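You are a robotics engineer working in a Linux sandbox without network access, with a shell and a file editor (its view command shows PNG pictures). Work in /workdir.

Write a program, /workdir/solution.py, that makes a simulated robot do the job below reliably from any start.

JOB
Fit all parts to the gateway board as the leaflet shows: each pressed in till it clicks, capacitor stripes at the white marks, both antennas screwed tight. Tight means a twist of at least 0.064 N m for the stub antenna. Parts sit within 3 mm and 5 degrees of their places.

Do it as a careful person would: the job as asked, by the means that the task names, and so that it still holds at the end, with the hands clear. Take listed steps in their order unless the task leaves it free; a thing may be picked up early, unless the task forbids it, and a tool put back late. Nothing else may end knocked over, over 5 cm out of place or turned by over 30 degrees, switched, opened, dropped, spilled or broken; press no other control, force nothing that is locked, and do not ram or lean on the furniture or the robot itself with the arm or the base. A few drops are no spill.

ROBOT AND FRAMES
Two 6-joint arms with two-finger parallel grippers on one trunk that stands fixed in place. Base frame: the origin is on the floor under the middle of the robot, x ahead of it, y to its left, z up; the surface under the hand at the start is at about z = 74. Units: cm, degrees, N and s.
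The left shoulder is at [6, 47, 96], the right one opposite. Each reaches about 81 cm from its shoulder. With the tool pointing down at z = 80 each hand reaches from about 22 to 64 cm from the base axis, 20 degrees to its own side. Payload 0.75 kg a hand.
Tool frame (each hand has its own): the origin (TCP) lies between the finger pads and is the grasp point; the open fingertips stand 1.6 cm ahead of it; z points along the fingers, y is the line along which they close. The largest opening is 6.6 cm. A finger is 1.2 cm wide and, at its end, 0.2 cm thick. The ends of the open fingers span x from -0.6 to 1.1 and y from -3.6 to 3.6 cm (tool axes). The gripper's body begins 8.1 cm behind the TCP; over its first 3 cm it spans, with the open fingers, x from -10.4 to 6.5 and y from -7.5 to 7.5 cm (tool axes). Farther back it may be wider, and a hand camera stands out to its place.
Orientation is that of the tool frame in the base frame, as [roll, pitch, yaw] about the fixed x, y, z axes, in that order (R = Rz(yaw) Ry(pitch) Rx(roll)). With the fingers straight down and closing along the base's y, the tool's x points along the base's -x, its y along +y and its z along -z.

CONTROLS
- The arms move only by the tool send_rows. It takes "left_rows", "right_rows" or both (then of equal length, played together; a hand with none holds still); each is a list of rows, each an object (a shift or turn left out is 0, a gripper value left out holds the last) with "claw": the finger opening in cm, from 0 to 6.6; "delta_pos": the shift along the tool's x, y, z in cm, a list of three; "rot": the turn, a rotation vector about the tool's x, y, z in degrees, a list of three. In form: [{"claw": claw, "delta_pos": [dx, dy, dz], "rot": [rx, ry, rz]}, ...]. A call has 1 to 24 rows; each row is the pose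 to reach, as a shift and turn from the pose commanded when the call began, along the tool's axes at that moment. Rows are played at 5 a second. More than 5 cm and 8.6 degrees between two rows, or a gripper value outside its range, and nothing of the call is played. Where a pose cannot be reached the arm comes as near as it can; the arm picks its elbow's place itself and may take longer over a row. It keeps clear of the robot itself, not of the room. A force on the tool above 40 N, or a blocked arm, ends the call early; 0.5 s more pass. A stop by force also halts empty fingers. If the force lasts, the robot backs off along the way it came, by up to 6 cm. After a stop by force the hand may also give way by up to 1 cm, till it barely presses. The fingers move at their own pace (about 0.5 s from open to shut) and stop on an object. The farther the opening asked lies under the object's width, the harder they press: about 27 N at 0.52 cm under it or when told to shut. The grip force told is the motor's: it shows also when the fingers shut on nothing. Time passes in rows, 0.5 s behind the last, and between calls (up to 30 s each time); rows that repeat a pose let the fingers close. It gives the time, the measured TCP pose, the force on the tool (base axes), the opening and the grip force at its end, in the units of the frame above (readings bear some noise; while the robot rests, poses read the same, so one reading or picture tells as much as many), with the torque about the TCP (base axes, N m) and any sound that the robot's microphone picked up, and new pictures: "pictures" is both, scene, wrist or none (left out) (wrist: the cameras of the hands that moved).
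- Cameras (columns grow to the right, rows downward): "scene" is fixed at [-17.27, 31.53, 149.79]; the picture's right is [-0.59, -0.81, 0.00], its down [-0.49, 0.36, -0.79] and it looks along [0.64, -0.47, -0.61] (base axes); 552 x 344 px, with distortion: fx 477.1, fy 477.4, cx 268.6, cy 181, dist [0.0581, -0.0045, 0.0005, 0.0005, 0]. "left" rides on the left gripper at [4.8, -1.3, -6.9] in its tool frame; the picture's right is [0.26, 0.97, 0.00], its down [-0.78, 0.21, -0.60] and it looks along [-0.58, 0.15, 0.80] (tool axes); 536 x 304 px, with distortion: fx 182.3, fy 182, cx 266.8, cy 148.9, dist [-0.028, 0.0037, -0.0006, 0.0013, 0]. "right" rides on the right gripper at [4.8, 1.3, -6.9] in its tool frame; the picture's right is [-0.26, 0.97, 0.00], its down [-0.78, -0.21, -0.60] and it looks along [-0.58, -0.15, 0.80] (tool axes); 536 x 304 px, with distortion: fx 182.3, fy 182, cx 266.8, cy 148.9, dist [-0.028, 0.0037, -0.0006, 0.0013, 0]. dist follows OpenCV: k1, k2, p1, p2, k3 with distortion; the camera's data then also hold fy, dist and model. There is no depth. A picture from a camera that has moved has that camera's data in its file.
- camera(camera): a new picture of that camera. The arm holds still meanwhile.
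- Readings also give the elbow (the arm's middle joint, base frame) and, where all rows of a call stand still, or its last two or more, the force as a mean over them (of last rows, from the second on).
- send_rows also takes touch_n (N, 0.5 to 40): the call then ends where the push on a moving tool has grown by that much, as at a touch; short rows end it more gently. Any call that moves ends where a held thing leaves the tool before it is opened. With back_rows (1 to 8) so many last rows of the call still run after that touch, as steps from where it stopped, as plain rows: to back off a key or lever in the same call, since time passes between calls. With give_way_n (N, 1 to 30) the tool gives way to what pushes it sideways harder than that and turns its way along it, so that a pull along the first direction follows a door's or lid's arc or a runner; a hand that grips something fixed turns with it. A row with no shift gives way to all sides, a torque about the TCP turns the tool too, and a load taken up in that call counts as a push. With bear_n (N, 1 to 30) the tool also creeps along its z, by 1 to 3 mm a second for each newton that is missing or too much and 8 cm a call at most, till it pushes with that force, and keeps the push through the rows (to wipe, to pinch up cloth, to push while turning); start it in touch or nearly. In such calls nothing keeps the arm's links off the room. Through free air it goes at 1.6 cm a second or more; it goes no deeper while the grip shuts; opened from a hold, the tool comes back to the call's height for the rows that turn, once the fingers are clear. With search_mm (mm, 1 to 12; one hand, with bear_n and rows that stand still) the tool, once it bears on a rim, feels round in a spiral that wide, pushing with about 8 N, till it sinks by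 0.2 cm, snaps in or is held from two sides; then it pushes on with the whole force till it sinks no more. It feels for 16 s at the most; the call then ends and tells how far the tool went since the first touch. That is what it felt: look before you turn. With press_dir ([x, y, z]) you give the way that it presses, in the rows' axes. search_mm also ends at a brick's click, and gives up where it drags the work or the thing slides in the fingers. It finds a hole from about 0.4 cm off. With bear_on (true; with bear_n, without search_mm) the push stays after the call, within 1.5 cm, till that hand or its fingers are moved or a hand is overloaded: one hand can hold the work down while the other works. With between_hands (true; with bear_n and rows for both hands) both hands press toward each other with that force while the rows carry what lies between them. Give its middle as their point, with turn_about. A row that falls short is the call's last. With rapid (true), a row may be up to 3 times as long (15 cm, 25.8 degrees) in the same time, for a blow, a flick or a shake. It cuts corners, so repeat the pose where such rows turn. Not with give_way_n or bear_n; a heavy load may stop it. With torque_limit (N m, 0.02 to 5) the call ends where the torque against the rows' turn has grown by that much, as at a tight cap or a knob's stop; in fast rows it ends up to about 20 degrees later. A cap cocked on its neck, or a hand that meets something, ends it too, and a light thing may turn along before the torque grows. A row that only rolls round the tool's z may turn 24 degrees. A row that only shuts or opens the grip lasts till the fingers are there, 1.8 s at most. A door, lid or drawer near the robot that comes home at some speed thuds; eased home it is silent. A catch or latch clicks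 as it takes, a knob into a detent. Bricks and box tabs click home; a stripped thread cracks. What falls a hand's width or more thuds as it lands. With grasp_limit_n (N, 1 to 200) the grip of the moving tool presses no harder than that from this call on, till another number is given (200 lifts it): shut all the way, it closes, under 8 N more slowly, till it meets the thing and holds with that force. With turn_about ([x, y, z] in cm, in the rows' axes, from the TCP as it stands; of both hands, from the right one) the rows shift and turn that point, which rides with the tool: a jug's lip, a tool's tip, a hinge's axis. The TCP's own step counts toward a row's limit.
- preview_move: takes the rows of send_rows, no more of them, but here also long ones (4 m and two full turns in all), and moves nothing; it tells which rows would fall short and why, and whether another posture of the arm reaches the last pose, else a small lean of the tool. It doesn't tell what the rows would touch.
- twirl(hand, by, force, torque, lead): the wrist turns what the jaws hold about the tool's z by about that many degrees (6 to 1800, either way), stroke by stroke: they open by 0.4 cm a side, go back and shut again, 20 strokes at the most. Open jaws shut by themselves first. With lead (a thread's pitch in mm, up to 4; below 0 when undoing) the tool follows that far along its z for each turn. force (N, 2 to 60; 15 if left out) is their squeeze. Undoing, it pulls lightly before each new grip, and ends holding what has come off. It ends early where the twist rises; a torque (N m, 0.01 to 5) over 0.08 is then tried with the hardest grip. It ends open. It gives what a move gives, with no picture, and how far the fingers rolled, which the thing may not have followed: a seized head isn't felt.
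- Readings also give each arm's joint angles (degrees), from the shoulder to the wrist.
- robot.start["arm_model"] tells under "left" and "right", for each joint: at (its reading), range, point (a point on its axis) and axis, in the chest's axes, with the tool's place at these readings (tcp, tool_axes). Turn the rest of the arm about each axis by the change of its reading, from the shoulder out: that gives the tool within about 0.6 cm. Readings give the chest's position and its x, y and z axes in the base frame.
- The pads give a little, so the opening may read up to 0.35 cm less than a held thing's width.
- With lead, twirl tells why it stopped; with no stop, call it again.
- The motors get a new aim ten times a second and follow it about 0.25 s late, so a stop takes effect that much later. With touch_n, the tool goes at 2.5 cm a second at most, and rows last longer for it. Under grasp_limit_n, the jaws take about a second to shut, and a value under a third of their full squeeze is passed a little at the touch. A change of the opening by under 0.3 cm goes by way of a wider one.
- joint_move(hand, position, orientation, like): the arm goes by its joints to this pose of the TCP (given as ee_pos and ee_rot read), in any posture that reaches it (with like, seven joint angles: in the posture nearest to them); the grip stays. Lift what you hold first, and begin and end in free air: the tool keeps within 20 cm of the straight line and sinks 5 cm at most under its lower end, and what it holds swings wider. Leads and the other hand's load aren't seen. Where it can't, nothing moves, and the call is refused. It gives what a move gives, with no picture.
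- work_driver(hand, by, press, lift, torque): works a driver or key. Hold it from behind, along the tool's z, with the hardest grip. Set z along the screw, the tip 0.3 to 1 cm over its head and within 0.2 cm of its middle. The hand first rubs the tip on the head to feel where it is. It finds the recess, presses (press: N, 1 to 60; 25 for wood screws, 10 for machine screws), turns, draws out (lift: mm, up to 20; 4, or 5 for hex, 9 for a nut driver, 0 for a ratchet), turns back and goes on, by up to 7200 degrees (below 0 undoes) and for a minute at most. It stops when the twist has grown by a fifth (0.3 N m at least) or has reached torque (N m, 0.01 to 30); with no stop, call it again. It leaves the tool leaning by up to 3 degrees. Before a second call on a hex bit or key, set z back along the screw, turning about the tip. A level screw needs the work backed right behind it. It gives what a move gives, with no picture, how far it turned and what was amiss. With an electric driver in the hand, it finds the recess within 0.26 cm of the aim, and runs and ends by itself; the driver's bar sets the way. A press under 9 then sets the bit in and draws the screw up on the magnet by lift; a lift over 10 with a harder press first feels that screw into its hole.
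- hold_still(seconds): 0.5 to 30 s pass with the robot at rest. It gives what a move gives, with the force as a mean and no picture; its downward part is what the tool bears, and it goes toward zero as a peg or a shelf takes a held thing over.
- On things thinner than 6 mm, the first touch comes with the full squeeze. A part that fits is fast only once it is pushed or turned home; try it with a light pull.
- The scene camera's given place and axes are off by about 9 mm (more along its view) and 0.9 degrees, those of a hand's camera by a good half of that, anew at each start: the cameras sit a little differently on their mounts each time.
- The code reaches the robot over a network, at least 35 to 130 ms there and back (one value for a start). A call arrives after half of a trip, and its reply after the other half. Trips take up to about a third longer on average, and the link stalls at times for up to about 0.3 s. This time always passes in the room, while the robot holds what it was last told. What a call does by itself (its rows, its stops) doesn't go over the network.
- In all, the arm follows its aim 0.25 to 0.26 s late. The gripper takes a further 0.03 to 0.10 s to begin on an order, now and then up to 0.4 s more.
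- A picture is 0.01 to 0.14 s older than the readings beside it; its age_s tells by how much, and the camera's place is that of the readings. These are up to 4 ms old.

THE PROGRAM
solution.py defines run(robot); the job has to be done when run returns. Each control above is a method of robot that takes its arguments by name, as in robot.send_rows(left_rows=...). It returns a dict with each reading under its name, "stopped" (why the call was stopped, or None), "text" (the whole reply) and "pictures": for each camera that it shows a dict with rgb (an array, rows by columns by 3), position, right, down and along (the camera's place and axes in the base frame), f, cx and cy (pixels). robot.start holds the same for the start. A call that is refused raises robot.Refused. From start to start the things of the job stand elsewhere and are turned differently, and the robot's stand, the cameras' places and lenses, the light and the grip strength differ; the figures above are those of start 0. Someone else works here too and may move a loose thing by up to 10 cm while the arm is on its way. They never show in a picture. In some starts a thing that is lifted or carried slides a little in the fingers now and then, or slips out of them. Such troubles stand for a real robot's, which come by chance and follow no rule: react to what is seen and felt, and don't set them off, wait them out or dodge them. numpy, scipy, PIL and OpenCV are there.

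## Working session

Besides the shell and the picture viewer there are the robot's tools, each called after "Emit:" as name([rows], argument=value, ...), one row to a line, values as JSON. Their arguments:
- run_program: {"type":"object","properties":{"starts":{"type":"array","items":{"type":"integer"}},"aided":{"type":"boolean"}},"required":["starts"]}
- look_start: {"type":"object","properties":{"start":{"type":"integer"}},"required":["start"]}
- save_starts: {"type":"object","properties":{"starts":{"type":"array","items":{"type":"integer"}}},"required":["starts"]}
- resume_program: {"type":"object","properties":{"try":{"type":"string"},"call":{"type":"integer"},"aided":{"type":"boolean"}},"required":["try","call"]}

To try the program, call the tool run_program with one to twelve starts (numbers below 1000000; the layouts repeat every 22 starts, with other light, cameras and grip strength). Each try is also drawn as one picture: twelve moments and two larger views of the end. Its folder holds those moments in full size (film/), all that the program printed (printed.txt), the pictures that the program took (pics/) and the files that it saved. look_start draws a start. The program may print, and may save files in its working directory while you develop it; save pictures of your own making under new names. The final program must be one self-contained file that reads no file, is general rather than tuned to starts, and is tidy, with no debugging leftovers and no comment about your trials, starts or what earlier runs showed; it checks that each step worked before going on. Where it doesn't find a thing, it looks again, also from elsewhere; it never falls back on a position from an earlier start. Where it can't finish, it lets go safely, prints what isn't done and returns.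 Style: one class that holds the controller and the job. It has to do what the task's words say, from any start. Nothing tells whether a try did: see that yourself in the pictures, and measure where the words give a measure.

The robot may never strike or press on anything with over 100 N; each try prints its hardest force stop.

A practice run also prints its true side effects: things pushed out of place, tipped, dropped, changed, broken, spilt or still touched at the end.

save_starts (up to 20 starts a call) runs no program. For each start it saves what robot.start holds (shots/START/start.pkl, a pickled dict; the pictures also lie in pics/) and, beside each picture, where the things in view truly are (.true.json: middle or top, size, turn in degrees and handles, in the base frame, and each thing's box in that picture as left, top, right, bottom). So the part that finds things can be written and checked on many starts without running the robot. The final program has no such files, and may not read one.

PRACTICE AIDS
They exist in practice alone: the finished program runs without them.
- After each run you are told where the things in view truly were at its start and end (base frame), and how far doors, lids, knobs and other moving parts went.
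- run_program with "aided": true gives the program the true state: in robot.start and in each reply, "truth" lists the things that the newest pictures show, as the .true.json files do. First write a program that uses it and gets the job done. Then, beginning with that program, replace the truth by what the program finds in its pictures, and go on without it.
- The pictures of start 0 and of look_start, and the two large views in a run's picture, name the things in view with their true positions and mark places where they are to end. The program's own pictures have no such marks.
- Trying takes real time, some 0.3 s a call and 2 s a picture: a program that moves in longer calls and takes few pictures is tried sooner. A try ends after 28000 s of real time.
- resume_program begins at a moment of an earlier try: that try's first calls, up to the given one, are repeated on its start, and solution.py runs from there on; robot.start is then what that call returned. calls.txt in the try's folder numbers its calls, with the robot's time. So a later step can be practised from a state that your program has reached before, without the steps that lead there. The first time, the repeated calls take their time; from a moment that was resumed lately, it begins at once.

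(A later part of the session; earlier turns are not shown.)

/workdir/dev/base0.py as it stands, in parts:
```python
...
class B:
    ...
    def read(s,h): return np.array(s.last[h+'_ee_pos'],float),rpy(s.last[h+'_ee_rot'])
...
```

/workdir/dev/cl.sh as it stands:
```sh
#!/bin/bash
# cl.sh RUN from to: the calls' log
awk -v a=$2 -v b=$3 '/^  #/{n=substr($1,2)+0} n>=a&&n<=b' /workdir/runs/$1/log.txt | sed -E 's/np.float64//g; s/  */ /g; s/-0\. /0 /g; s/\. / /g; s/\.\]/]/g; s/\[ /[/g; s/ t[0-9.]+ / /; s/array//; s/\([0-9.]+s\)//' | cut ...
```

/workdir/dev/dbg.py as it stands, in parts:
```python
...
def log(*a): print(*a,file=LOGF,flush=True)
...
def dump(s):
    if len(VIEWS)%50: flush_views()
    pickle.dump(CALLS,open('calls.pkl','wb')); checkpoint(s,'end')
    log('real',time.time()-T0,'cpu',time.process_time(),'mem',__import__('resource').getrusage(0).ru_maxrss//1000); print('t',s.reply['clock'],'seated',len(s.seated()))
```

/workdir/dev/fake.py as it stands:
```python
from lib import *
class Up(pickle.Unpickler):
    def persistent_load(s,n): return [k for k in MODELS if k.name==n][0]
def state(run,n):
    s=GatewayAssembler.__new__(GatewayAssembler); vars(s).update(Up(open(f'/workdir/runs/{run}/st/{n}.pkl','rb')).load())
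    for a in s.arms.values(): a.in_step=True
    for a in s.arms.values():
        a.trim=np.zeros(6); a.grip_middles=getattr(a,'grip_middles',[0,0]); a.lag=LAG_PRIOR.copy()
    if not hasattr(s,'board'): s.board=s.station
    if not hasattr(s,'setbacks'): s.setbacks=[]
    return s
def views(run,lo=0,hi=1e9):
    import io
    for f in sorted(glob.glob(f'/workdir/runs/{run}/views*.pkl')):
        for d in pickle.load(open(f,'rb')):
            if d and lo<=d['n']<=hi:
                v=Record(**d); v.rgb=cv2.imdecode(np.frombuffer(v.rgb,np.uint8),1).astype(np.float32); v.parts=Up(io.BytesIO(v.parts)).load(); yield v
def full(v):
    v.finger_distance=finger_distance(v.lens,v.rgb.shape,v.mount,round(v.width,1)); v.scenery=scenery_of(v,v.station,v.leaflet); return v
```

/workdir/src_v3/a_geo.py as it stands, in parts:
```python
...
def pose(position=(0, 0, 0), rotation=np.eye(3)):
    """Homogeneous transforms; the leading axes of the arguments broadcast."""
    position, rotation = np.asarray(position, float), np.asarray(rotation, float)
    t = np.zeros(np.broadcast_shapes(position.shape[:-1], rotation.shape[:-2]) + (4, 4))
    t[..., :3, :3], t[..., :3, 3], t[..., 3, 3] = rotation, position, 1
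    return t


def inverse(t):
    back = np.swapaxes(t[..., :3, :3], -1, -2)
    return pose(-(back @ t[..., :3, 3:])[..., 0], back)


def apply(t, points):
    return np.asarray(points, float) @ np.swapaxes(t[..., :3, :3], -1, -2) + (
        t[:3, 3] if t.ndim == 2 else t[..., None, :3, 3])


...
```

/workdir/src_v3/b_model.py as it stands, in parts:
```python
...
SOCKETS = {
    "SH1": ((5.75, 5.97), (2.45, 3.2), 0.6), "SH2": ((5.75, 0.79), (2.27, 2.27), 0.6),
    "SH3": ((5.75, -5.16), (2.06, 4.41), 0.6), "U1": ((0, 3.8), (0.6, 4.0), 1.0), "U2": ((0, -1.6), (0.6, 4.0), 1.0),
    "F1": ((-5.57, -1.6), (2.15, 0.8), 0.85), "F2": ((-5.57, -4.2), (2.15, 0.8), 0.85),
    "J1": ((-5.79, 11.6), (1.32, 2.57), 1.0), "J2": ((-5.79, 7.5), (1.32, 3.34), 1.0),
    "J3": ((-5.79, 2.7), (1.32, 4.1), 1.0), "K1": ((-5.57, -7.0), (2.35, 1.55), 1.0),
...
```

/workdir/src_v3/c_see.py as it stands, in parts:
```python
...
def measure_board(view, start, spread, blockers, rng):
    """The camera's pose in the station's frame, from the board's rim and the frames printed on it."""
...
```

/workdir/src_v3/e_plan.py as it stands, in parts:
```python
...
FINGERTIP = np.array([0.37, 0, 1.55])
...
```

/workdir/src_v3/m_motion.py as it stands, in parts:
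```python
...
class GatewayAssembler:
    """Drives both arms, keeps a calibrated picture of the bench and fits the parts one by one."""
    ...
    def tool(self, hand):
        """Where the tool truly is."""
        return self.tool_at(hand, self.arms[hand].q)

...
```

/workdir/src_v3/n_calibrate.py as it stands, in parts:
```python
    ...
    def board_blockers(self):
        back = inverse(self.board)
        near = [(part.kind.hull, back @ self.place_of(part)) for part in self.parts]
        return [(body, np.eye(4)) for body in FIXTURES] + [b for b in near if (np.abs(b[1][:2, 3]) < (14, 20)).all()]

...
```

```bash
cd /workdir/dev; cat > t93.py <<'E'
from fake import *
np.set_printoptions(precision=2,suppress=True,linewidth=200)
import sys
R=[]
for run,hi in [('025_start0',750),('025_start2',600),('025_start12',800),('025_start5',220),('024_start3',900),('024_start9',900),('024_start4',900),('024_start7',900),('021_start0',900),('021_start5',900),('021_start2',900)]:
    s=GatewayAssembler.__new__(GatewayAssembler); s.rng=np.random.default_rng(0); out=[]
    for v in views(run,40,hi):
        if 'let_go/insert' in v.tag or 'creep/insert' in v.tag:
            full(v); s.parts=v.parts; s.board=s.station=v.station; s.arms={v.hand:Record(held=None)}
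            for p in s.parts:
                if p.state=='held': p.place=v.tool@p.in_hand
                if p.state=='seated': p.place=pose(apply(v.station,p.kind.seat+(*SOCKETS[p.socket][0],0)),p.place[:3,:3])
            c=inverse(v.station)@v.camera; P=apply(inverse(v.station),apply(v.tool,FINGERTIP)); P[2]=0; row=[run,v.n,'let_go' in v.tag]
            for sp in [(.08,)*3+(.2,)*3,(.15,)*3+(.3,)*3,(.25,.25,.1,.3,.3,.5)]:
                f=measure_board(v,c,sp,s.board_blockers(),s.rng); row.append((f.found,f.tried,apply(c@inverse(f.camera),P)-P))
            R.append(row)
pickle.dump(R,open('R93.pkl','wb'))
for lg in (False,True):
  for k in range(3):
    A=np.array([[r[3+k][0],r[3+k][0]/max(r[3+k][1],1),np.linalg.norm(r[3+k][2][:2])] for r in R if r[2]==lg and r[0][:3]!='021'])
    good=(A[:,0]>=30)&(A[:,1]>.55); print(lg,k,len(A),'good',good.sum(),'shift good',np.percentile(A[good,2],[50,75,90,97,100]),'bad',np.percentile(A[~good,2],[50,75,90,100]) if (~good).any() else '')
for run in dict.fromkeys(r[0] for r in R):
    print(run,' '.join(f"{r[1]}:{r[5][0]}/{r[5][1]}({r[5][2][0]:.2f},{r[5][2][1]:.2f})" for r in R if r[0]==run and r[2]))
E
time python t93.py
```

```text
False 0 73 good 71 shift good [0.05 0.07 0.09 0.1  0.11] bad [0.05 0.07 0.08 0.09]
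False 1 73 good 71 shift good [0.05 0.07 0.09 0.1  0.11] bad [0.05 0.07 0.08 0.09]
False 2 73 good 73 shift good [0.05 0.07 0.09 0.1  0.11] bad 
True 0 64 good 62 shift good [0.05 0.07 0.09 0.1  0.18] bad [0.07 0.08 0.08 0.08]
True 1 64 good 62 shift good [0.05 0.07 0.09 0.11 0.18] bad [0.07 0.08 0.09 0.09]
True 2 64 good 64 shift good [0.05 0.07 0.09 0.11 0.17] bad 
025_start0 69:105/130(0.04,-0.01) 112:133/154(0.07,-0.02) 194:157/186(-0.02,0.01) 457:164/206(0.03,-0.00) 481:106/123(0.06,0.00) 560:91/108(0.07,-0.00) 587:149/162(0.03,0.00) 609:126/156(0.06,0.04) 635:108/136(0.09,-0.02) 676:103/123(0.04,-0.00) 703:166/199(0.04,0.03) 750:155/192(0.05,0.01)
025_start2 69:87/99(0.05,-0.01) 109:103/126(0.08,-0.00) 140:163/187(-0.02,0.00) 161:162/193(0.06,-0.04) 182:122/148(-0.01,0.00) 228:163/191(-0.00,-0.02) 295:165/188(0.01,-0.02) 326:101/109(-0.01,-0.01) 361:80/87(0.13,0.12) 390:81/87(0.00,0.00) 415:161/210(0.03,-0.01) 441:46/59(0.07,0.01) 483:90/103(0.02,-0.01) 564:44/71(0.06,-0.01)
025_start12 74:132/141(-0.05,-0.05) 113:122/139(-0.05,-0.04) 152:114/147(-0.04,-0.05) 174:139/175(-0.01,0.00) 198:118/135(-0.08,-0.05) 512:62/71(-0.04,0.04) 545:105/128(-0.04,0.04) 569:140/163(-0.00,-0.05) 595:128/151(0.02,0.08) 620:130/155(-0.06,-0.03) 658:105/135(-0.04,0.01) 681:95/107(-0.01,-0.02) 766:95/104(-0.05,-0.05)
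025_start5 68:133/179(-0.04,-0.12) 93:170/194(0.02,-0.02) 183:125/133(0.02,-0.07) 207:132/141(-0.03,0.02)
024_start3 69:139/156(0.10,0.02) 116:87/93(0.08,0.04) 161:125/149(0.01,-0.08) 234:162/172(-0.03,0.09)
024_start9 70:143/171(-0.04,-0.01) 95:96/108(-0.07,-0.05) 124:175/204(0.01,-0.07) 159:89/114(-0.01,0.02) 201:180/195(0.00,-0.02) 226:80/92(0.04,0.05) 276:92/112(0.01,-0.02) 302:151/174(-0.01,0.04)
024_start4 82:82/126(0.01,0.02) 110:81/93(-0.01,-0.02) 152:94/122(-0.05,-0.05) 288:120/135(-0.03,-0.00) 376:109/133(0.01,-0.03)
024_start7 80:150/172(-0.03,0.05) 287:106/128(-0.05,-0.01) 313:115/142(-0.03,0.02) 370:159/178(-0.03,0.02)
021_start0 65:107/125(0.06,-0.02) 102:136/154(0.01,-0.03) 143:140/161(0.06,-0.04) 164:151/179(0.05,-0.04) 197:98/122(0.01,-0.04) 291:95/112(0.09,0.03) 326:141/156(0.03,0.03) 350:119/126(0.11,0.05)
021_start5 125:205/231(0.02,-0.06) 187:118/180(-0.06,-0.14) 292:127/141(0.02,-0.06) 314:124/152(-0.01,-0.02) 345:119/133(0.02,-0.10) 726:96/106(0.00,0.03) 752:70/72(0.01,-0.01) 774:90/94(0.01,-0.00) 802:132/142(0.02,-0.02) 851:90/110(0.01,-0.01) 878:116/169(0.04,-0.12)
021_start2 78:124/143(0.03,-0.06) 103:61/74(0.02,-0.05) 129:146/167(-0.02,0.00) 152:102/119(-0.02,-0.01) 176:107/149(-0.02,-0.02) 245:176/196(-0.03,-0.04) 306:124/140(0.00,-0.03)
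real	1m0.967s
user	1m0.613s
sys	0m0.392s
```

```bash
cd /workdir; python - <<'E'
import re,glob,collections,numpy as np
D=collections.defaultdict(list)
for f in glob.glob('runs/02[45]*/log.txt'):
    L=open(f).read().split('\n')
    for i,l in enumerate(L):
        if l.startswith('PRESS_HOME') and ('True' in l or 'STANDS_IN True' in ''.join(L[i:i+4])):
            v=np.array(l.split('[')[1].split(']')[0].split(),float); D[l.split(' True')[0].split(' False')[0].split()[-1]].append(f"({v[0]:.2f},{v[1]:.2f},{v[2]:.2f}{'' if 'True' in l else ' X'})".replace('0.','.'))
for k in D: print(k,' '.join(D[k]))
E
dev/cl.sh 024_start4 160 290 150 | grep "dip/touch\|FEEL\|SIGHT\|PLAN\|REFIT" | cut -c1-140 | head -50;  dev/cl.sh 024_start7 85 290 150 | grep "dip/touch\|FEEL\|SIGHT\|PLAN\|REFIT" | cut -c1-140 | head -24
```

```text
can (.02,.00,-.10) (.01,-.04,-.01) (.10,.07,.32) (.03,-.05,-.00) (-.07,.03,-.13) (.02,-.08,-.19) (.07,.05,.05) (.04,-.02,.01) (-.00,-.01,-.13) (.04,-.01,.02) (.09,-.08,-.06) (-.40,-.06,.19 X)
sink (-.00,.04,.35) (-.08,-.03,.11) (.00,.01,.08) (-.06,.08,.08) (.05,-.07,.20) (.08,-.03,.22) (-.03,-.01,.20)
fuse (-.12,.02,.24) (.01,-.02,-.06) (-.06,-.01,-.04) (-.12,-.00,.00) (-.13,-.04,.15)
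plug (.07,-.03,-.09) (-.05,-.02,.26) (-.08,.06,-.07) (.01,-.02,.18 X) (-.01,.06,-.03) (-.07,-.05,-.11) (-.06,-.13,.06) (-.11,-.04,-.08) (-.02,-.07,.19) (-.00,-.01,.07) (-.05,-.03,.00) (.04,-.02,.07) (-.07,.00,-.13) (-.06,.01,.04) (-.04,.04,.07) (-.01,-.10,.09) (.06,.08,-.01) (.00,-.14,-.21) (-.02,.05,-.07) (-.03,-.10,.04) (-.05,-.02,-.02)
relay (-.00,-.03,.00) (.05,.11,.09) (-.05,-.06,-.04) (.04,.13,-.14) (-.04,.03,.12) (-.00,-.02,-.10) (.00,.09,-.08) (.08,.28,.05) (-.10,-.06,-.31 X)
capacitor (.02,-.02,-.14) (-.02,-.35,.20 X) (-.15,-.11,-.18) (-.05,.00,-.05) (.07,.03,.09) (-.04,-.15,.01) (-.07,-.01,-.03) (-.10,-.07,-.04) (-.06,-.01,-.03) (-.04,.04,-.09)
card (-.09,.01,.10) (.03,-.02,.58) (.04,.01,.06) (-.23,-.07,.01) (-.04,-.03,.03) (-.10,-.06,-.04) (-.01,.03,-.23) (-.14,-.05,-.17)
antenna (.05,.06,.13) (.02,.07,.31 X) (.07,-.06,.04) (.07,.04,.12) (.06,-.10,-.06) (.00,.15,.08)
REFIT 0.97 [0.01 0.01 -0.04 -0.01 0.38 -15 ] 0.6272729169221514
REFIT 0.64 [0 0 0 0 0 -0] 0.6272729169221514
SIGHT_SOCKET seat [-0.04 11.87 -0.55] fix [-0.03 -0.03 0 ] part-seat [-0.12 0.16 1.82 0.04 0.02 0.05] 
REFIT 0.63 [0 0 0 0 0 0] 0.6272729169221514
SIGHT_SOCKET seat [-0.03 11.86 -0.56] fix [-0.03 -0.04 -0.01] part-seat [-0.08 0.03 0.96 -0.37 0.03 -0.14] 
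 #169 dip/touch_down r* [0.02 11.96 -0.09] rv [-0.4 -0.3 0.4] F [-10 -6 4] w 2.05 26.1 
 #176 dip/touch_down r* [0.1 11.8 -0.1] rv [-0.5 -0.8 0.2] F [-2 0 6] w 2.05 26.6 
 #185 dip/touch_down r* [0.07 11.94 -0.12] rv [-0.4 0.1 0.1] F [-4 -2 5] w 2.05 27.0 
 #192 dip/touch_down r* [0.08 11.98 -0.08] rv [0.2 -0.3 0.3] F [2 0 4] w 2.05 26.8 
 #199 dip/touch_down r* [-0.14 11.97 -0.11] rv [0.1 0.6 0 ] F [-7 -4 4] w 2.05 27.0 
 #209 dip/touch_down r* [-0.15 11.78 -0.12] rv [-0.1 0.5 0.1] F [-1 0 6] w 2.05 26.7 
 #218 dip/touch_down r* [0.14 11.8 -0.11] rv [0 -0.3 0.2] F [-1 1 6] w 2.05 26.6 
FEEL_IN capacitor False off [0.18 -0.07 0.41 0.21 -0.25 -0.09] depth 0.60 
REFIT 0.65 [0 0 0 0 0 -0] 0.6272729169221514
SIGHT_SOCKET seat [-0.03 11.89 -0.57] fix [-0.03 -0.01 -0.02] part-seat [0.15 -0.12 1.8 0.16 -0.07 -0.09] 
REFIT 0.63 [0 0 0 0 0 0] 0.6272729169221514
SIGHT_SOCKET seat [-0.01 11.88 -0.57] fix [-0.01 -0.02 -0.02] part-seat [-0.06 -0.03 0.84 0.41 0.3 -0.26] 
 #227 dip/touch_down r* [0.11 11.98 -0.02] rv [0.7 -0.2 0.1] F [3 1 4] w 2.05 26.6 
 #234 dip/touch_down r* [0.12 11.66 -0.12] rv [-0.2 0.3 0.3] F [-6 -3 4] w 2.05 27.2 
 #242 dip/touch_down r* [0.15 11.81 -0.12] rv [0.1 0.4 0.1] F [-8 -5 6] w 2.05 26.5 
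 #248 dip/touch_down r* [0.08 12.02 -0.13] rv [0.8 0.6 0 ] F [-6 -4 4] w 2.05 26.6 
 #256 dip/touch_down r* [-0.17 12.02 -0.09] rv [1 1.2 0.1] F [-7 -6 6] w 2.05 26.7 
 #265 dip/touch_down r* [-0.21 11.8 -0.12] rv [0.8 1.4 0 ] F [0 0 5] w 2.05 27.1 
 #275 dip/touch_down r* [-0.25 11.66 -0.12] rv [0.6 1.2 0.2] F [-6 -3 4] w 2.05 26.7 
FEEL_IN capacitor False off [-0.25 -0.25 0.41 0.66 1.28 0.04] depth 0.60 
REFIT 0.63 [0 0 0 0 0 -0] 0.6272729169221514
SIGHT_SOCKET seat [-0.01 11.9 -0.56] fix [-0.01 0 -0.01] part-seat [-0.36 -0.31 1.84 0.67 1.38 0.14] 
REFIT 0.63 [0 0 0 0 0 0] 0.6272729169221514
SIGHT_SOCKET seat [-0.01 11.91 -0.59] fix [-0.01 0.01 -0.04] part-seat [0.16 0.02 1.06 0.14 -0.22 -0.03] 
 #282 dip/touch_down r* [-0.02 11.9 0.01] rv [-0.1 0.2 0.1] F [-2 -2 6] w 2.05 26.5 
FEEL_IN capacitor True off [-0.14 -0.12 -0.19 -0.24 0.23 0.53] depth 0.60 
REFIT 1.15 [0.17 0.03 -0.6 0.06 -6.94 0.05] 
REFIT 0.23 [0 0 0 0 0 0] 
SIGHT_SOCKET seat [-6.16 7.47 0.11] fix [-0.09 -0.03 0.03] part-seat [-0.47 -0.12 1.88 0.37 -0.04 -0.36] 
REFIT 0.19 [0 0 0 0 0 -0] 
SIGHT_SOCKET seat [-6.17 7.51 0.07] fix [-0.1 0.01 -0.01] part-seat [0.03 0.07 1.27 0.03 0.01 0.23] 
 #96 dip/touch_down l* [-6.08 7.39 1.3 ] rv [-0.7 0.1 0.4] F [-6 8 7] w 1.22 27.2 
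 #103 dip/touch_down l* [-6.16 7.38 1.3 ] rv [-1.4 0.4 -0.1] F [-4 5 6] w 1.22 28.0 
 #109 dip/touch_down l* [-6.16 7.27 1.31] rv [-1.9 0.9 -0.8] F [-10 12 7] w 1.22 27.6 
 #118 dip/touch_down l* [-6.11 7.36 1.26] rv [-2.7 0.9 -1 ] F [-4 4 7] w 1.22 27.6 
 #126 dip/touch_down l* [-5.73 7.16 2.24] rv [-2.9 1.4 -0.7] F [-10 12 14] w 1.22 27.4 
 #134 dip/touch_down l* [-5.86 7.32 2.24] rv [-2.4 1.8 -1.1] F [-9 11 11] w 1.22 26.9 
 #143 dip/touch_down l* [-6.15 7.6 1.27] rv [-1.8 2.7 -1.4] F [-4 4 6] w 1.22 27.4 
FEEL_IN 4-way plug False off [0.09 0.06 1.15 -1.94 3.34 -0.76] depth 0.92 
REFIT 0.25 [0 0 0 0 0 0] 
SIGHT_SOCKET seat [-6.16 7.47 0.11] fix [-0.09 -0.03 0.03] part-seat [0.06 0.19 1.86 -1.52 3.61 -0.79] 
REFIT 0.19 [0 0 0 0 0 -0] 
SIGHT_SOCKET seat [-6.1 7.49 0.11] fix [-0.03 -0.01 0.03] part-seat [-0.16 -0.09 1.52 -0.38 0.36 0.31] 
 #150 dip/touch_down l* [-6.04 7.28 1.31] rv [-0.3 0.2 0.3] F [-4 4 6] w 1.22 27.4 
 #158 dip/touch_down l* [-6.01 7.47 1.32] rv [0.7 -0.5 0.7] F [1 -1 6] w 1.22 27.6 
 #166 dip/touch_down l* [-6.1 7.58 1.29] rv [0.5 0.2 0.2] F [-7 9 9] w 1.22 27.7 
 #174 dip/touch_down l* [-6.15 7.41 1.29] rv [-0.7 0.6 -0.1] F [-8 8 7] w 1.22 27.3 
 #182 dip/touch_down l* [-6.11 7.08 1.3 ] rv [-1.7 0.9 -0.5] F [-11 14 8] w 1.22 27.6 
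 #192 dip/touch_down l* [-6.02 7.11 1.3 ] rv [-1.7 0.6 -0.4] F [-4 6 8] w 1.22 27.6 
 #202 dip/touch_down l* [-5.99 7.25 1.29] rv [0.4 -0.3 0.1] F [-4 4 6] w 1.22 28.0 
```

```bash
cd /workdir; wc -l src/*; cat build.sh; cat src/a_geo.py src/b_model.py
```

```text
   183 src/a_geo.py
   283 src/b_model.py
   171 src/b_parts.py
   203 src/c_see.py
   398 src/d_fit.py
    99 src/e_plan.py
   290 src/m_motion.py
   174 src/n_calibrate.py
   114 src/o_find.py
   135 src/p_plan.py
   237 src/q_handle.py
    66 src/r_screw.py
   138 src/s_job.py
     4 src/z_run.py
  2495 total
#!/bin/bash
# build.sh [dev scripts...]: with scripts, a development build; without, the final program
cd /workdir
if [ $# -gt 0 ]; then cat src/[a-y]_*.py dev/dbg.py "$@" > solution.py; else cat src/[a-z]_*.py > solution.py; fi
python -m py_compile solution.py && wc -l solution.py
"""Fits all parts to the gateway board in the order of the leaflet. Units: cm, degrees, N, s."""
import contextlib
import itertools
import re
from types import SimpleNamespace as Record

import cv2
import numpy as np
from scipy.spatial import ConvexHull
from scipy.spatial.transform import Rotation

Trouble = RuntimeError

# ---------------------------------------------------------------- geometry

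HANDS = ("left", "right")
EX, EY, EZ = np.eye(3)
DOWN = np.diag([-1.0, 1.0, -1.0])


CROSS = np.cross(np.eye(3), np.eye(3)[:, None]).reshape(3, 9)


def turn(vector):
    """Rotation matrices of rotation vectors in degrees."""
    v = np.radians(vector)
    angle = np.sqrt((v * v).sum(-1) + 1e-20)[..., None, None]
    k = (v @ CROSS).reshape(v.shape[:-1] + (3, 3)) / angle
    return np.eye(3) + np.sin(angle) * k + (1 - np.cos(angle)) * (k @ k)


def about(axis, degrees):
    return turn(np.asarray(degrees, float)[..., None] * axis)


def turn_vector(matrix):
    return Rotation.from_matrix(matrix.reshape(-1, 3, 3)).as_rotvec(degrees=True).reshape(matrix.shape[:-1])


def angle_of(matrix):
    return np.degrees(np.arccos(np.clip((np.trace(matrix, axis1=-2, axis2=-1) - 1) / 2, -1, 1)))


def unit(v):
    return v / np.maximum(np.linalg.norm(v, axis=-1, keepdims=True), 1e-9)


def slant(directions):
    """By how many degrees directions lean from straight down."""
    return np.degrees(np.arccos(np.clip(-directions[..., 2], -1, 1)))


def pose(position=(0, 0, 0), rotation=np.eye(3)):
    """Homogeneous transforms; the leading axes of the arguments broadcast."""
    position, rotation = np.asarray(position, float), np.asarray(rotation, float)
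    t = np.zeros(np.broadcast_shapes(position.shape[:-1], rotation.shape[:-2]) + (4, 4))
    t[..., :3, :3], t[..., :3, 3], t[..., 3, 3] = rotation, position, 1
    return t


def inverse(t):
    back = np.swapaxes(t[..., :3, :3], -1, -2)
    return pose(-(back @ t[..., :3, 3:])[..., 0], back)


def apply(t, points):
    return np.asarray(points, float) @ np.swapaxes(t[..., :3, :3], -1, -2) + (
        t[:3, 3] if t.ndim == 2 else t[..., None, :3, 3])


def nudged(t, step):
    """The pose shifted by step[:3] and turned about its own origin by step[3:], in the outer axes."""
    step = np.asarray(step, float)
    return pose(t[..., :3, 3] + step[..., :3], turn(step[..., 3:]) @ t[..., :3, :3])


def shifted(t, shift):
    return pose(t[..., :3, 3] + shift, t[..., :3, :3])


def difference(a, b):
    """The step that nudges pose b onto pose a."""
    return np.concatenate([a[..., :3, 3] - b[..., :3, 3], turn_vector(a[..., :3, :3] @ b[..., :3, :3].swapaxes(-1, -2))], -1)


def along_lines(lines, spacing):
    """Points spread over line segments, and the segments' directions there."""
    points, directions = [], []
    for a, b in np.asarray(lines, float):
        n = max(1, round(np.linalg.norm(b - a) / spacing))
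        points.append(a + np.outer((np.arange(n) + 0.5) / n, b - a))
        directions.append(np.tile(unit(b - a), (n, 1)))
    return np.concatenate(points), np.concatenate(directions)


def best_of(score, spread, rounds, count, rng):
    """Cross-entropy search about zero for the parameters with the highest score."""
    mean, cov = np.zeros(len(spread)), np.diag(np.square(spread))
    best, top = mean, -np.inf
    for _ in range(rounds):
        trial = mean + rng.standard_normal((count, len(spread))) @ np.linalg.cholesky(cov).T
        trial[0] = best
        value = score(trial)
        elite = trial[np.argsort(-value)[:max(8, count // 10)]]
        best, top = elite[0], value.max()
        cov = 0.3 * cov + 0.7 * (elite - mean).T @ (elite - mean) / len(elite)
        mean = elite.mean(0)
    return best, top


def least_errors(errors, x, rounds=6):
    """Gauss-Newton fit; errors takes a stack of parameter sets, and large errors count less in later rounds."""
    for i in range(rounds):
        values = errors(x + 1e-4 * np.eye(len(x) + 1, len(x), -1))
        slopes = (values[1:] - values[0]) / 1e-4
        weighted = slopes / np.sqrt(1 + (i > 1) * (values[0] / 2) ** 2)
        x = x - np.linalg.solve(weighted @ slopes.T, weighted @ values[0])
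    return x, values[0]


# ---------------------------------------------------------------- cameras

def project(lens, points):
    """Pixels of points given in the camera's frame."""
    fx, fy, cx, cy, k1, k2, p1, p2, k3 = lens
    depth = np.maximum(points[..., 2], 0.3)
    x, y = np.clip(points[..., 0] / depth, -3, 3), np.clip(points[..., 1] / depth, -3, 3)
    r2 = x * x + y * y
    gain = 1 + r2 * (k1 + r2 * (k2 + r2 * k3))
    return np.stack([fx * (x * gain + 2 * p1 * x * y + p2 * (r2 + 2 * x * x)) + cx,
                     fy * (y * gain + p1 * (r2 + 2 * y * y) + 2 * p2 * x * y) + cy], -1)


def sight_lines(lens, pixels):
    """Directions in the camera's frame that these pixels look along."""
    matrix = np.array([[lens[0], 0, lens[2]], [0, lens[1], lens[3]], [0, 0, 1]])
    flat = cv2.undistortPoints(np.asarray(pixels, float).reshape(-1, 1, 2), matrix, np.array(lens[4:]))
    return np.c_[flat[:, 0], np.ones(len(flat))]


def lens_of(picture):
    return (picture["f"], picture.get("fy", picture["f"]), picture["cx"], picture["cy"],
            *picture.get("dist", (0.0,) * 5))


def sample(image, pixels):
    """The image's values at fractional pixels."""
    flat = np.asarray(pixels, np.float32).reshape(-1, 2)
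    grid = np.resize(flat, (len(flat) // 1024 + 1, 1024, 2))
    values = cv2.remap(image, grid, None, cv2.INTER_LINEAR, borderMode=cv2.BORDER_REPLICATE)
    return values.reshape(-1, *image.shape[2:])[:len(flat)].reshape(pixels.shape[:-1] + image.shape[2:])


def in_picture(image, pixels, margin=3):
    return ((pixels > margin) & (pixels < np.array(image.shape[1::-1]) - 1 - margin)).all(-1)


def line_normals(lens, points, directions):
    """Pixels of points on lines (camera frame) and the lines' normals in the picture."""
    pixels = project(lens, points)
    ahead = unit(project(lens, points + 0.01 * directions) - pixels)
    return pixels, np.stack([ahead[..., 1], -ahead[..., 0]], -1)


def peak(response, offsets):
    """Where each row of the response is highest, to a fraction of a step, and how high."""
    i = np.clip(response.argmax(1), 1, len(offsets) - 2)
    a, b, c = (response[np.arange(len(i)), i + k] for k in (-1, 0, 1))
    inside = (b >= a) & (b >= c)
    fraction = np.clip(0.5 * (a - c) / np.minimum(a - 2 * b + c, -1e-6), -0.5, 0.5)
    return offsets[i] + fraction * (offsets[1] - offsets[0]), np.where(inside, b, 0)


def across(image, pixels, normals, offsets):
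    return sample(image, pixels[:, None] + offsets[:, None] * normals[:, None])


def find_steps(image, pixels, normals, reach):
    """Offsets along the normals of the strongest rise of a one-channel image, and its size."""
    offsets = np.arange(-reach, reach + 0.01, 0.5)
    rise = across(image, pixels, normals, offsets + 1.0) - across(image, pixels, normals, offsets - 1.0)
    return peak(rise, offsets)

# ---------------------------------------------------------------- convex solids

def solid(vertices, material=None):
    """A convex body: its corners, face planes and edges with the two faces that meet there."""
    vertices = np.asarray(vertices, float)
    hull = ConvexHull(vertices)
    same = np.abs(hull.equations[:, None] - hull.equations).max(2) < 1e-6
    first, face = np.unique(same.argmax(1), return_inverse=True)
    edges = [(*np.delete(corners, k), face[i], face[j])
             for i, corners in enumerate(hull.simplices)
             for k, j in enumerate(hull.neighbors[i]) if face[i] < face[j]]
    edges = np.array(edges)
    return Record(vertices=vertices[hull.vertices], planes=hull.equations[first], lines=vertices[edges[:, :2]],
                  sides=edges[:, 2:], triangles=vertices[hull.simplices], material=material)


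def block(x, y, z, material=None):
    """A box; a single number stands for a length centred on zero."""
    x, y, z = ((-s / 2, s / 2) if np.isscalar(s) else s for s in (x, y, z))
    return solid([(a, b, c) for a in x for b in y for c in z], material)


def rod(diameter, z, material=None, at=(0, 0), sides=20):
    """An upright cylinder, or a cone if two diameters are given."""
    a = np.arange(sides) * 2 * np.pi / sides
    return solid([(at[0] + d / 2 * np.cos(t), at[1] + d / 2 * np.sin(t), h)
                  for d, h in zip(np.broadcast_to(diameter, 2), z) for t in a], material)


def entry(body, origin, rays):
    """After how many ray lengths each ray enters the body; infinite where it misses."""
    slope = rays @ body.planes[:, :3].T
    height = body.planes[:, :3] @ origin + body.planes[:, 3]
    reach = -height / np.where(np.abs(slope) < 1e-9, 1e-9, slope)
    inward = slope < -1e-9
    enter = np.where(inward, reach, 0).max(-1)
    return np.where(enter < np.where(inward, np.inf, reach).min(-1), enter, np.inf)


def nearest_entry(bodies, origin, rays):
    """As entry, for the first of several bodies, each given with its pose."""
    nearest = np.full(rays.shape[:-1], np.inf)
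    for body, place in bodies:
        back = inverse(place)
        nearest = np.minimum(nearest, entry(body, apply(back, origin), rays @ back[:3, :3].T))
    return nearest


def outline(body, eye):
    """Which of the body's edges form its outline as seen from this point."""
    facing = body.planes[:, :3] @ eye + body.planes[:, 3] > 0
    return facing[body.sides[:, 0]] != facing[body.sides[:, 1]]


# ---------------------------------------------------------------- the robot

UPPER_ARM, FOREARM, HAND_LENGTH = 30.587, 30.0, 19.975
SHOULDER = {"left": np.array([6.0, 47.0, 96.0]), "right": np.array([6.0, -47.0, 96.0])}
TOOL_AXES = np.array([[0, 0, 1.0], [0, 1, 0], [-1, 0, 0]])
JOINT_LOW = np.array([-170, -165, 14, -168, -98, -168])
JOINT_HIGH = np.array([170, -8, 155, 168, 120, 168])
JOINT_ZERO = np.array([0, 78.78, 11.2, 0, 0, 0])
JOINT_SIGN = {"left": np.array([-1, 1, 1, -1, 1, -1]), "right": np.ones(6)}
MIRROR = np.diag([1.0, -1.0, 1.0])
CAMERA_AXES = turn([-25.68, -33.365, 100.8])
MOUNT = {"right": pose([4.8, 1.27, -6.95], CAMERA_AXES),
         "left": pose([4.8, -1.27, -6.95], MIRROR @ CAMERA_AXES @ np.diag([-1.0, 1, 1]))}
JOINT_STIFFNESS = np.array([200, 230, 200, 100, 110, 30])  # N m per radian
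JOINT_LEVERS = np.array([1, 1, 1, 0.3, 0.4, 0.2])  # roughly, cm at the tool per degree
OPEN = 6.6
PARKED = np.array([0.0, -100.0, 115.0, 0.0, 75.0, 0.0])
TUCKING = np.array([0, 1, 1, 0, 0, 0])
TABLE_HEIGHT = 74.0
# How uncertain an arm is at the start: joint offsets, shift and turn of its base and of its camera.
CALIBRATION_SPREAD = (0.1, 0.4, 0.4, 3.0, 2.0, 3.0, 0.5, 0.5, 0.3, 0.35, 0.35, 0.8) + (0.55,) * 3 + (0.45,) * 3
# How far each joint trails its command: constant, by the weight it bears, by its direction of travel, by both.
LAG_PRIOR = np.array([[0, 0, -0.23, 0], [-0.2, 1.5, -0.07, -0.7], [0.1, 0.4, -0.47, 0.2], [0, 0.55, -0.1, 0],
                      [0.05, 0.2, -0.03, 0], [0, 0, -0.22, 0]])

# The finger on the tool's +y side, with y counted from its gripping face.
FINGER_EDGES = np.array([[[0.85, 0.236, 1.48], [1.499, 1.634, -1.76]],
                         [[-2.411, 0.632, -4.75], [-0.253, 0.033, 1.17]],
                         [[0.055, 0.0, 1.52], [0.686, 0.01, 1.55]]])
FINGER_SHAPE = (
    [(-0.1, 0, 1.55), (0.8, 0, 1.58), (0.84, 0.2, 1.58), (-0.1, 0.2, 1.55)]
    + [(x, y, -3.5) for x in (-1.96, 1.85) for y in (0.5, 2.39)],
    [(x, y, z) for x, z in ((1.85, -3.5), (2.7, -4.7), (2.95, -5.5), (2.7, -6.3), (1.8, -8.1), (-2.2, -8.1),
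                            (-2.96, -6.3), (-1.96, -3.5)) for y in (0.15 - z / 10, 2.6)])
FINGERS = [(solid(np.array(shape) * [1, side, 1]), side) for side in (1, -1) for shape in FINGER_SHAPE]
BRACKET = solid([(x, y, z) for x, z in ((-2, -11.5), (-6.3, -11.5), (-10.4, -9.6), (-11.3, -12), (-2, -14))
                 for y in (-2.3, 2.3)])
RAIL = block(4.4, 15.0, (-11.5, -8.1))
PLINTH = block((-20, 18.5), 160, (0, 85))
# Where in the tool's frame the hand camera has a free sight, between the open fingers.
SIGHT = {"right": unit(np.array([-0.42, -0.11, 1])), "left": unit(np.array([-0.42, 0.11, 1]))}
# Tool orientations to choose from: a lean in any direction, and any spin about the tool's own axis.
ATTITUDES = np.array([about(EZ, heading) @ about(EY, lean) @ about(EZ, spin - heading) @ DOWN
                      for lean in (0, 12, 24, 36, 48) for heading in range(0, 360 if lean else 1, 30)
                      for spin in range(0, 360, 30)])


def skin(body, spacing):
    """Points spread over a body's surface, its corners among them."""
    points = [body.vertices, along_lines(body.lines, spacing / 2)[0]]
    for a, b, c in body.triangles:
        n = int(2 * max(np.linalg.norm(b - a), np.linalg.norm(c - a)) / spacing) + 1
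        s, t = np.mgrid[0:n + 1, 0:n + 1].reshape(2, -1) / n
        points.append((a + np.outer(s, b - a) + np.outer(t, c - a))[s + t <= 1])
    points = np.concatenate(points)
    first = np.unique(np.floor(points / spacing), axis=0, return_index=True)[1]
    return points[np.union1d(first, np.arange(len(body.vertices)))]


def finger_skin():
    fine = skin(FINGERS[0][0], 0.35)
    coarse = np.r_[skin(FINGERS[0][0], 0.8), skin(FINGERS[1][0], 1.3)]
    return np.r_[fine[fine[:, 2] > 0], coarse[coarse[:, 2] <= 0]]


FINGER_SKIN = finger_skin()
BODY_SKIN = np.r_[skin(BRACKET, 1.8), skin(RAIL, 1.8)]
CAMERA_SKIN = skin(block(1.8, 1.8, (-1.9, 0)), 1.0)


def hand_skin(mount, width):
    """Points on the hand in the tool's frame, and the room that each should keep beyond the fingertips' own."""
    finger = FINGER_SKIN + width / 2 * EY
    points = np.r_[finger, finger @ MIRROR, BODY_SKIN, apply(mount, CAMERA_SKIN)]
    return points, np.clip(0.07 * (0.5 - points[:, 2]), 0, 0.6)


def placed(body, place):
    """A body at a pose, as an obstacle: its face planes and its bounding box."""
    normals, corners = body.planes[:, :3] @ place[:3, :3].T, apply(place, body.vertices)
    return Record(normals=normals.astype(np.float32), low=corners.min(0), high=corners.max(0),
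                  heights=(body.planes[:, 3] - normals @ place[:3, 3]).astype(np.float32), body=body, place=place)


def clearance(tools, points, margins, obstacles, limit=2.0):
    """For each tool pose, the least distance (up to the limit) of the points from the table and the obstacles."""
    tools = tools.astype(np.float32)
    spots = tools[:, :3, :3] @ points.T.astype(np.float32) + tools[:, :3, 3:]
    room = np.minimum((spots[:, 2] - TABLE_HEIGHT - margins).min(1), limit)
    reach = limit + margins.max()
    low, high = spots.min(2) - reach, spots.max(2) + reach
    for obstacle in obstacles:
        close = np.nonzero((low < obstacle.high).all(1) & (high > obstacle.low).all(1))[0]
        if len(close):
            mine = spots[close]
            near = ((mine > (obstacle.low - reach).astype(np.float32)[:, None])
                    & (mine < (obstacle.high + reach).astype(np.float32)[:, None])).all(1)
            owner, index = np.nonzero(near)
            distance = (obstacle.normals @ mine[owner, :, index].T + obstacle.heights[:, None]).max(0)
            np.minimum.at(room, close[owner], distance - margins[index])
    return room


def forward(hand, q):
    """The tool's pose at these joint angles."""
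    upper = about(EZ, q[..., 0]) @ about(EY, q[..., 1])
    fore = upper @ about(EY, q[..., 2])
    wrist = fore @ about(EX, q[..., 3]) @ about(EY, q[..., 4]) @ about(EX, q[..., 5])
    tip = SHOULDER[hand] + UPPER_ARM * upper[..., 0] + FOREARM * fore[..., 0] + HAND_LENGTH * wrist[..., 0]
    return pose(tip, wrist @ TOOL_AXES)


def base_pose(hand, step):
    """The transform that shifts a whole arm and turns it about its shoulder."""
    return nudged(pose(SHOULDER[hand]), step) @ pose(-SHOULDER[hand])


def wrapped(degrees):
    return (degrees + 180) % 360 - 180


def postures(hand, tool):
    """The two sets of joint angles (wrist bent down, wrist bent up) for a tool pose; NaN beyond reach."""
    wrist = tool[..., :3, 3] - HAND_LENGTH * tool[..., :3, 2] - SHOULDER[hand]
    cosine = ((wrist ** 2).sum(-1) - UPPER_ARM ** 2 - FOREARM ** 2) / (2 * UPPER_ARM * FOREARM)
    elbow = np.arccos(np.where(np.abs(cosine) <= 1, cosine, np.nan))
    lift = (-np.arctan2(wrist[..., 2], np.hypot(wrist[..., 0], wrist[..., 1]))
            - np.arctan2(FOREARM * np.sin(elbow), UPPER_ARM + FOREARM * cosine))
    swing = np.arctan2(wrist[..., 1], wrist[..., 0])
    fore = about(EZ, np.degrees(swing)) @ about(EY, np.degrees(lift + elbow))
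    m = np.swapaxes(fore, -1, -2) @ tool[..., :3, :3] @ TOOL_AXES.T
    q = np.degrees(np.stack([swing, lift, elbow, np.arctan2(m[..., 1, 0], -m[..., 2, 0]),
                             np.arccos(np.clip(m[..., 0, 0], -1, 1)), np.arctan2(m[..., 0, 1], m[..., 0, 2])], -1))
    return np.stack([q, wrapped(q * [1, 1, 1, 1, -1, 1] + [0, 0, 0, 180, 0, 180])], -2)


def joints_near(hand, tool, like):
    """The joint angles for a tool pose that continue the given ones."""
    both = like + wrapped(postures(hand, tool) - like)
    return both[np.argmin(np.abs(both - like).sum(1))]


def joint_room(q):
    """How many degrees the joints keep from their ends and from a straight wrist; negative if unusable."""
    room = np.minimum(np.minimum(q - JOINT_LOW, JOINT_HIGH - q).min(-1), np.abs(q[..., 4]) - 10)
    return np.nan_to_num(room, nan=-90)


def lag_terms(q, direction):
    """Per joint: 1, a measure of the weight's lever on it, and its direction of travel, and the product of these."""
    lift, slope = np.radians([q[1], q[1] + q[2]])
    hand = forward("right", q * [0, 1, 1, 1, 1, 1])[:3, 2]
    fore = np.cos(slope) + 0.3 * hand[0]
    roll = np.radians(q[3])
    lever = [0, 0.65 * np.cos(lift) + 0.55 * fore, fore, -hand[1] * np.cos(slope),
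             hand[0] * np.cos(roll) + hand[1] * np.sin(roll) * np.sin(slope), 0]
    return np.stack([np.ones(6), lever, direction, np.abs(lever) * direction], 1)


def fingers_at(tool, width):
    return [(body, tool @ pose(side * width / 2 * EY)) for body, side in FINGERS]


# ---------------------------------------------------------------- the station
# Its frame: origin in the middle of the board's surface, x away from the robot, y to the left.

TABLE_LEVEL, TRAY_LEVEL = -2.6, -2.12
BOARD = block(17.0, 28.0, (-0.16, 0))
CARRIER = [block(18.4, 29.4, (TABLE_LEVEL, -0.02)), block(19.0, 32.0, (TABLE_LEVEL, -2.0))]
TRAYS = [block((-7.62, 10.62), y, (TABLE_LEVEL, TRAY_LEVEL)) for y in ((18.1, 44.9), (-44.9, -18.1))]
# The trays' pockets: middle, extent in x and y, height.
POCKETS = [block((x - a / 2, x + a / 2), (y - b / 2, y + b / 2), (TRAY_LEVEL, TRAY_LEVEL + h)) for x, y, a, b, h in (
    (7.5, -21.3, 2.4, 1.0, 0.75), (7.5, -28.1, 2.2, 1.1, 0.65), (1.5, -21.3, 1.6, 3.0, 1.0),
    (1.5, -34.9, 1.75, 4.5, 1.0), (1.5, -41.7, 1.1, 3.75, 0.85), (-4.5, -21.3, 2.2, 1.1, 0.65),
    (-4.5, -41.7, 2.5, 1.9, 0.85), (7.5, 28.1, 1.75, 3.8, 1.0), (1.5, 28.1, 1.1, 3.75, 0.85),
    (1.5, 21.3, 2.5, 1.9, 0.85), (-4.5, 28.1, 2.4, 1.0, 0.75), (-4.5, 41.7, 2.5, 1.9, 0.85))]
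WALLS = [block((46, 60), 200, (TABLE_LEVEL, 90)), block(200, (-80, -64), (TABLE_LEVEL, 90))]
# The leaflet's easel, in a frame at the middle of its foot.
LEAFLET = solid([(x, y, z) for x, z in ((0, 0), (15.4, 25.2), (22, 0)) for y in (-21.05, 21.05)])
LEAFLET_MARGIN = solid([(x, y, z) for x, z in ((-0.3, 0), (15, 25.2), (23, 0)) for y in (-22.5, 22.5)])
# Printed frames round the sockets: x from, x to, y from, y to.
PRINTED_FRAMES = (
    (5.256, 6.631, 11.203, 12.593), (4.226, 7.243, 4.048, 7.869), (4.317, 7.133, -0.625, 2.212),
    (4.411, 7.040, -7.672, -2.636), (5.229, 6.607, -12.594, -11.190), (-1.719, 1.739, 10.570, 13.063),
    (-1.720, 1.738, 7.194, 9.685), (-1.374, 1.377, 1.494, 6.052), (-1.376, 1.374, -3.870, 0.686),
    (-1.086, 1.075, -8.625, -4.854), (-1.085, 1.072, -13.191, -9.401), (-6.796, -4.625, 10.096, 12.946),
    (-6.801, -4.624, 5.646, 9.262), (-6.795, -4.625, 0.511, 4.864), (-6.696, -4.338, -2.183, -0.990),
    (-6.698, -4.349, -4.736, -3.568), (-6.851, -4.198, -7.935, -5.941), (-6.850, -4.201, -10.496, -8.518),
    (-6.853, -4.197, -13.079, -11.090))
# Sockets: middle, extent in x and y, height.
SOCKETS = {
    "SH1": ((5.75, 5.97), (2.45, 3.2), 0.6), "SH2": ((5.75, 0.79), (2.27, 2.27), 0.6),
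    "SH3": ((5.75, -5.16), (2.06, 4.41), 0.6), "U1": ((0, 3.8), (0.6, 4.0), 1.0), "U2": ((0, -1.6), (0.6, 4.0), 1.0),
    "F1": ((-5.57, -1.6), (2.15, 0.8), 0.85), "F2": ((-5.57, -4.2), (2.15, 0.8), 0.85),
    "J1": ((-5.79, 11.6), (1.32, 2.57), 1.0), "J2": ((-5.79, 7.5), (1.32, 3.34), 1.0),
    "J3": ((-5.79, 2.7), (1.32, 4.1), 1.0), "K1": ((-5.57, -7.0), (2.35, 1.55), 1.0),
    "K2": ((-5.57, -9.6), (2.35, 1.55), 1.0), "K3": ((-5.57, -12.2), (2.35, 1.55), 1.0),
    "C1": ((0, 11.9), (1.4, 0.4), 0.05), "C2": ((0, 8.5), (1.4, 0.4), 0.05),
    "M1": ((0, -6.8), (0.85, 3.5), 0.9), "M2": ((0, -11.37), (0.85, 3.5), 0.9),
    "ANT1": ((5.93, 11.9), (1.0, 1.0), 1.2), "ANT2": ((5.93, -11.9), (1.0, 1.0), 1.2)}
FIXTURES = [block((x - a / 2, x + a / 2), (y - b / 2, y + b / 2), (0, h)) for (x, y), (a, b), h in SOCKETS.values()]
# The plugs' headers have a wall at the back, of this height.
HEADER_WALL = 1.6
FIXTURES += [block((x + 0.5, x + a / 2), (y - b / 2 + 0.1, y + b / 2 - 0.1), (0, HEADER_WALL))
             for (x, y), (a, b), _ in map(SOCKETS.get, ("J1", "J2", "J3"))]
HEADERS = block((-6.5, -5.1), (0.6, 12.9), (0, HEADER_WALL))


def frame_lines(x0, x1, y0, y1):
    corners = np.array([(x0, y0, 0), (x1, y0, 0), (x1, y1, 0), (x0, y1, 0)])
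    return np.stack([corners, np.roll(corners, -1, 0)], 1)


PRINT_POINTS = along_lines(np.concatenate([frame_lines(*f) for f in PRINTED_FRAMES]), 0.4)
RIM_POINTS = along_lines(frame_lines(-8.5, 8.5, -14, 14), 0.6)


def grid(xs, ys, z):
    return np.array([(x, y, z) for x in xs for y in ys], float)


def tray_rims(eye):
    """Points on the trays' top edges that stand out against the mat from this point, and their directions."""
    lines = []
    for tray in TRAYS:
        (x0, y0, _), (x1, y1, _) = tray.vertices.min(0), tray.vertices.max(0)
        side_seen = np.array([eye[1] < y0, eye[0] > x1, eye[1] > y1, eye[0] < x0])
        lines.append(frame_lines(x0, x1, y0, y1)[~side_seen] + TRAY_LEVEL * EZ)
    return along_lines(np.concatenate(lines), 1.0)
```

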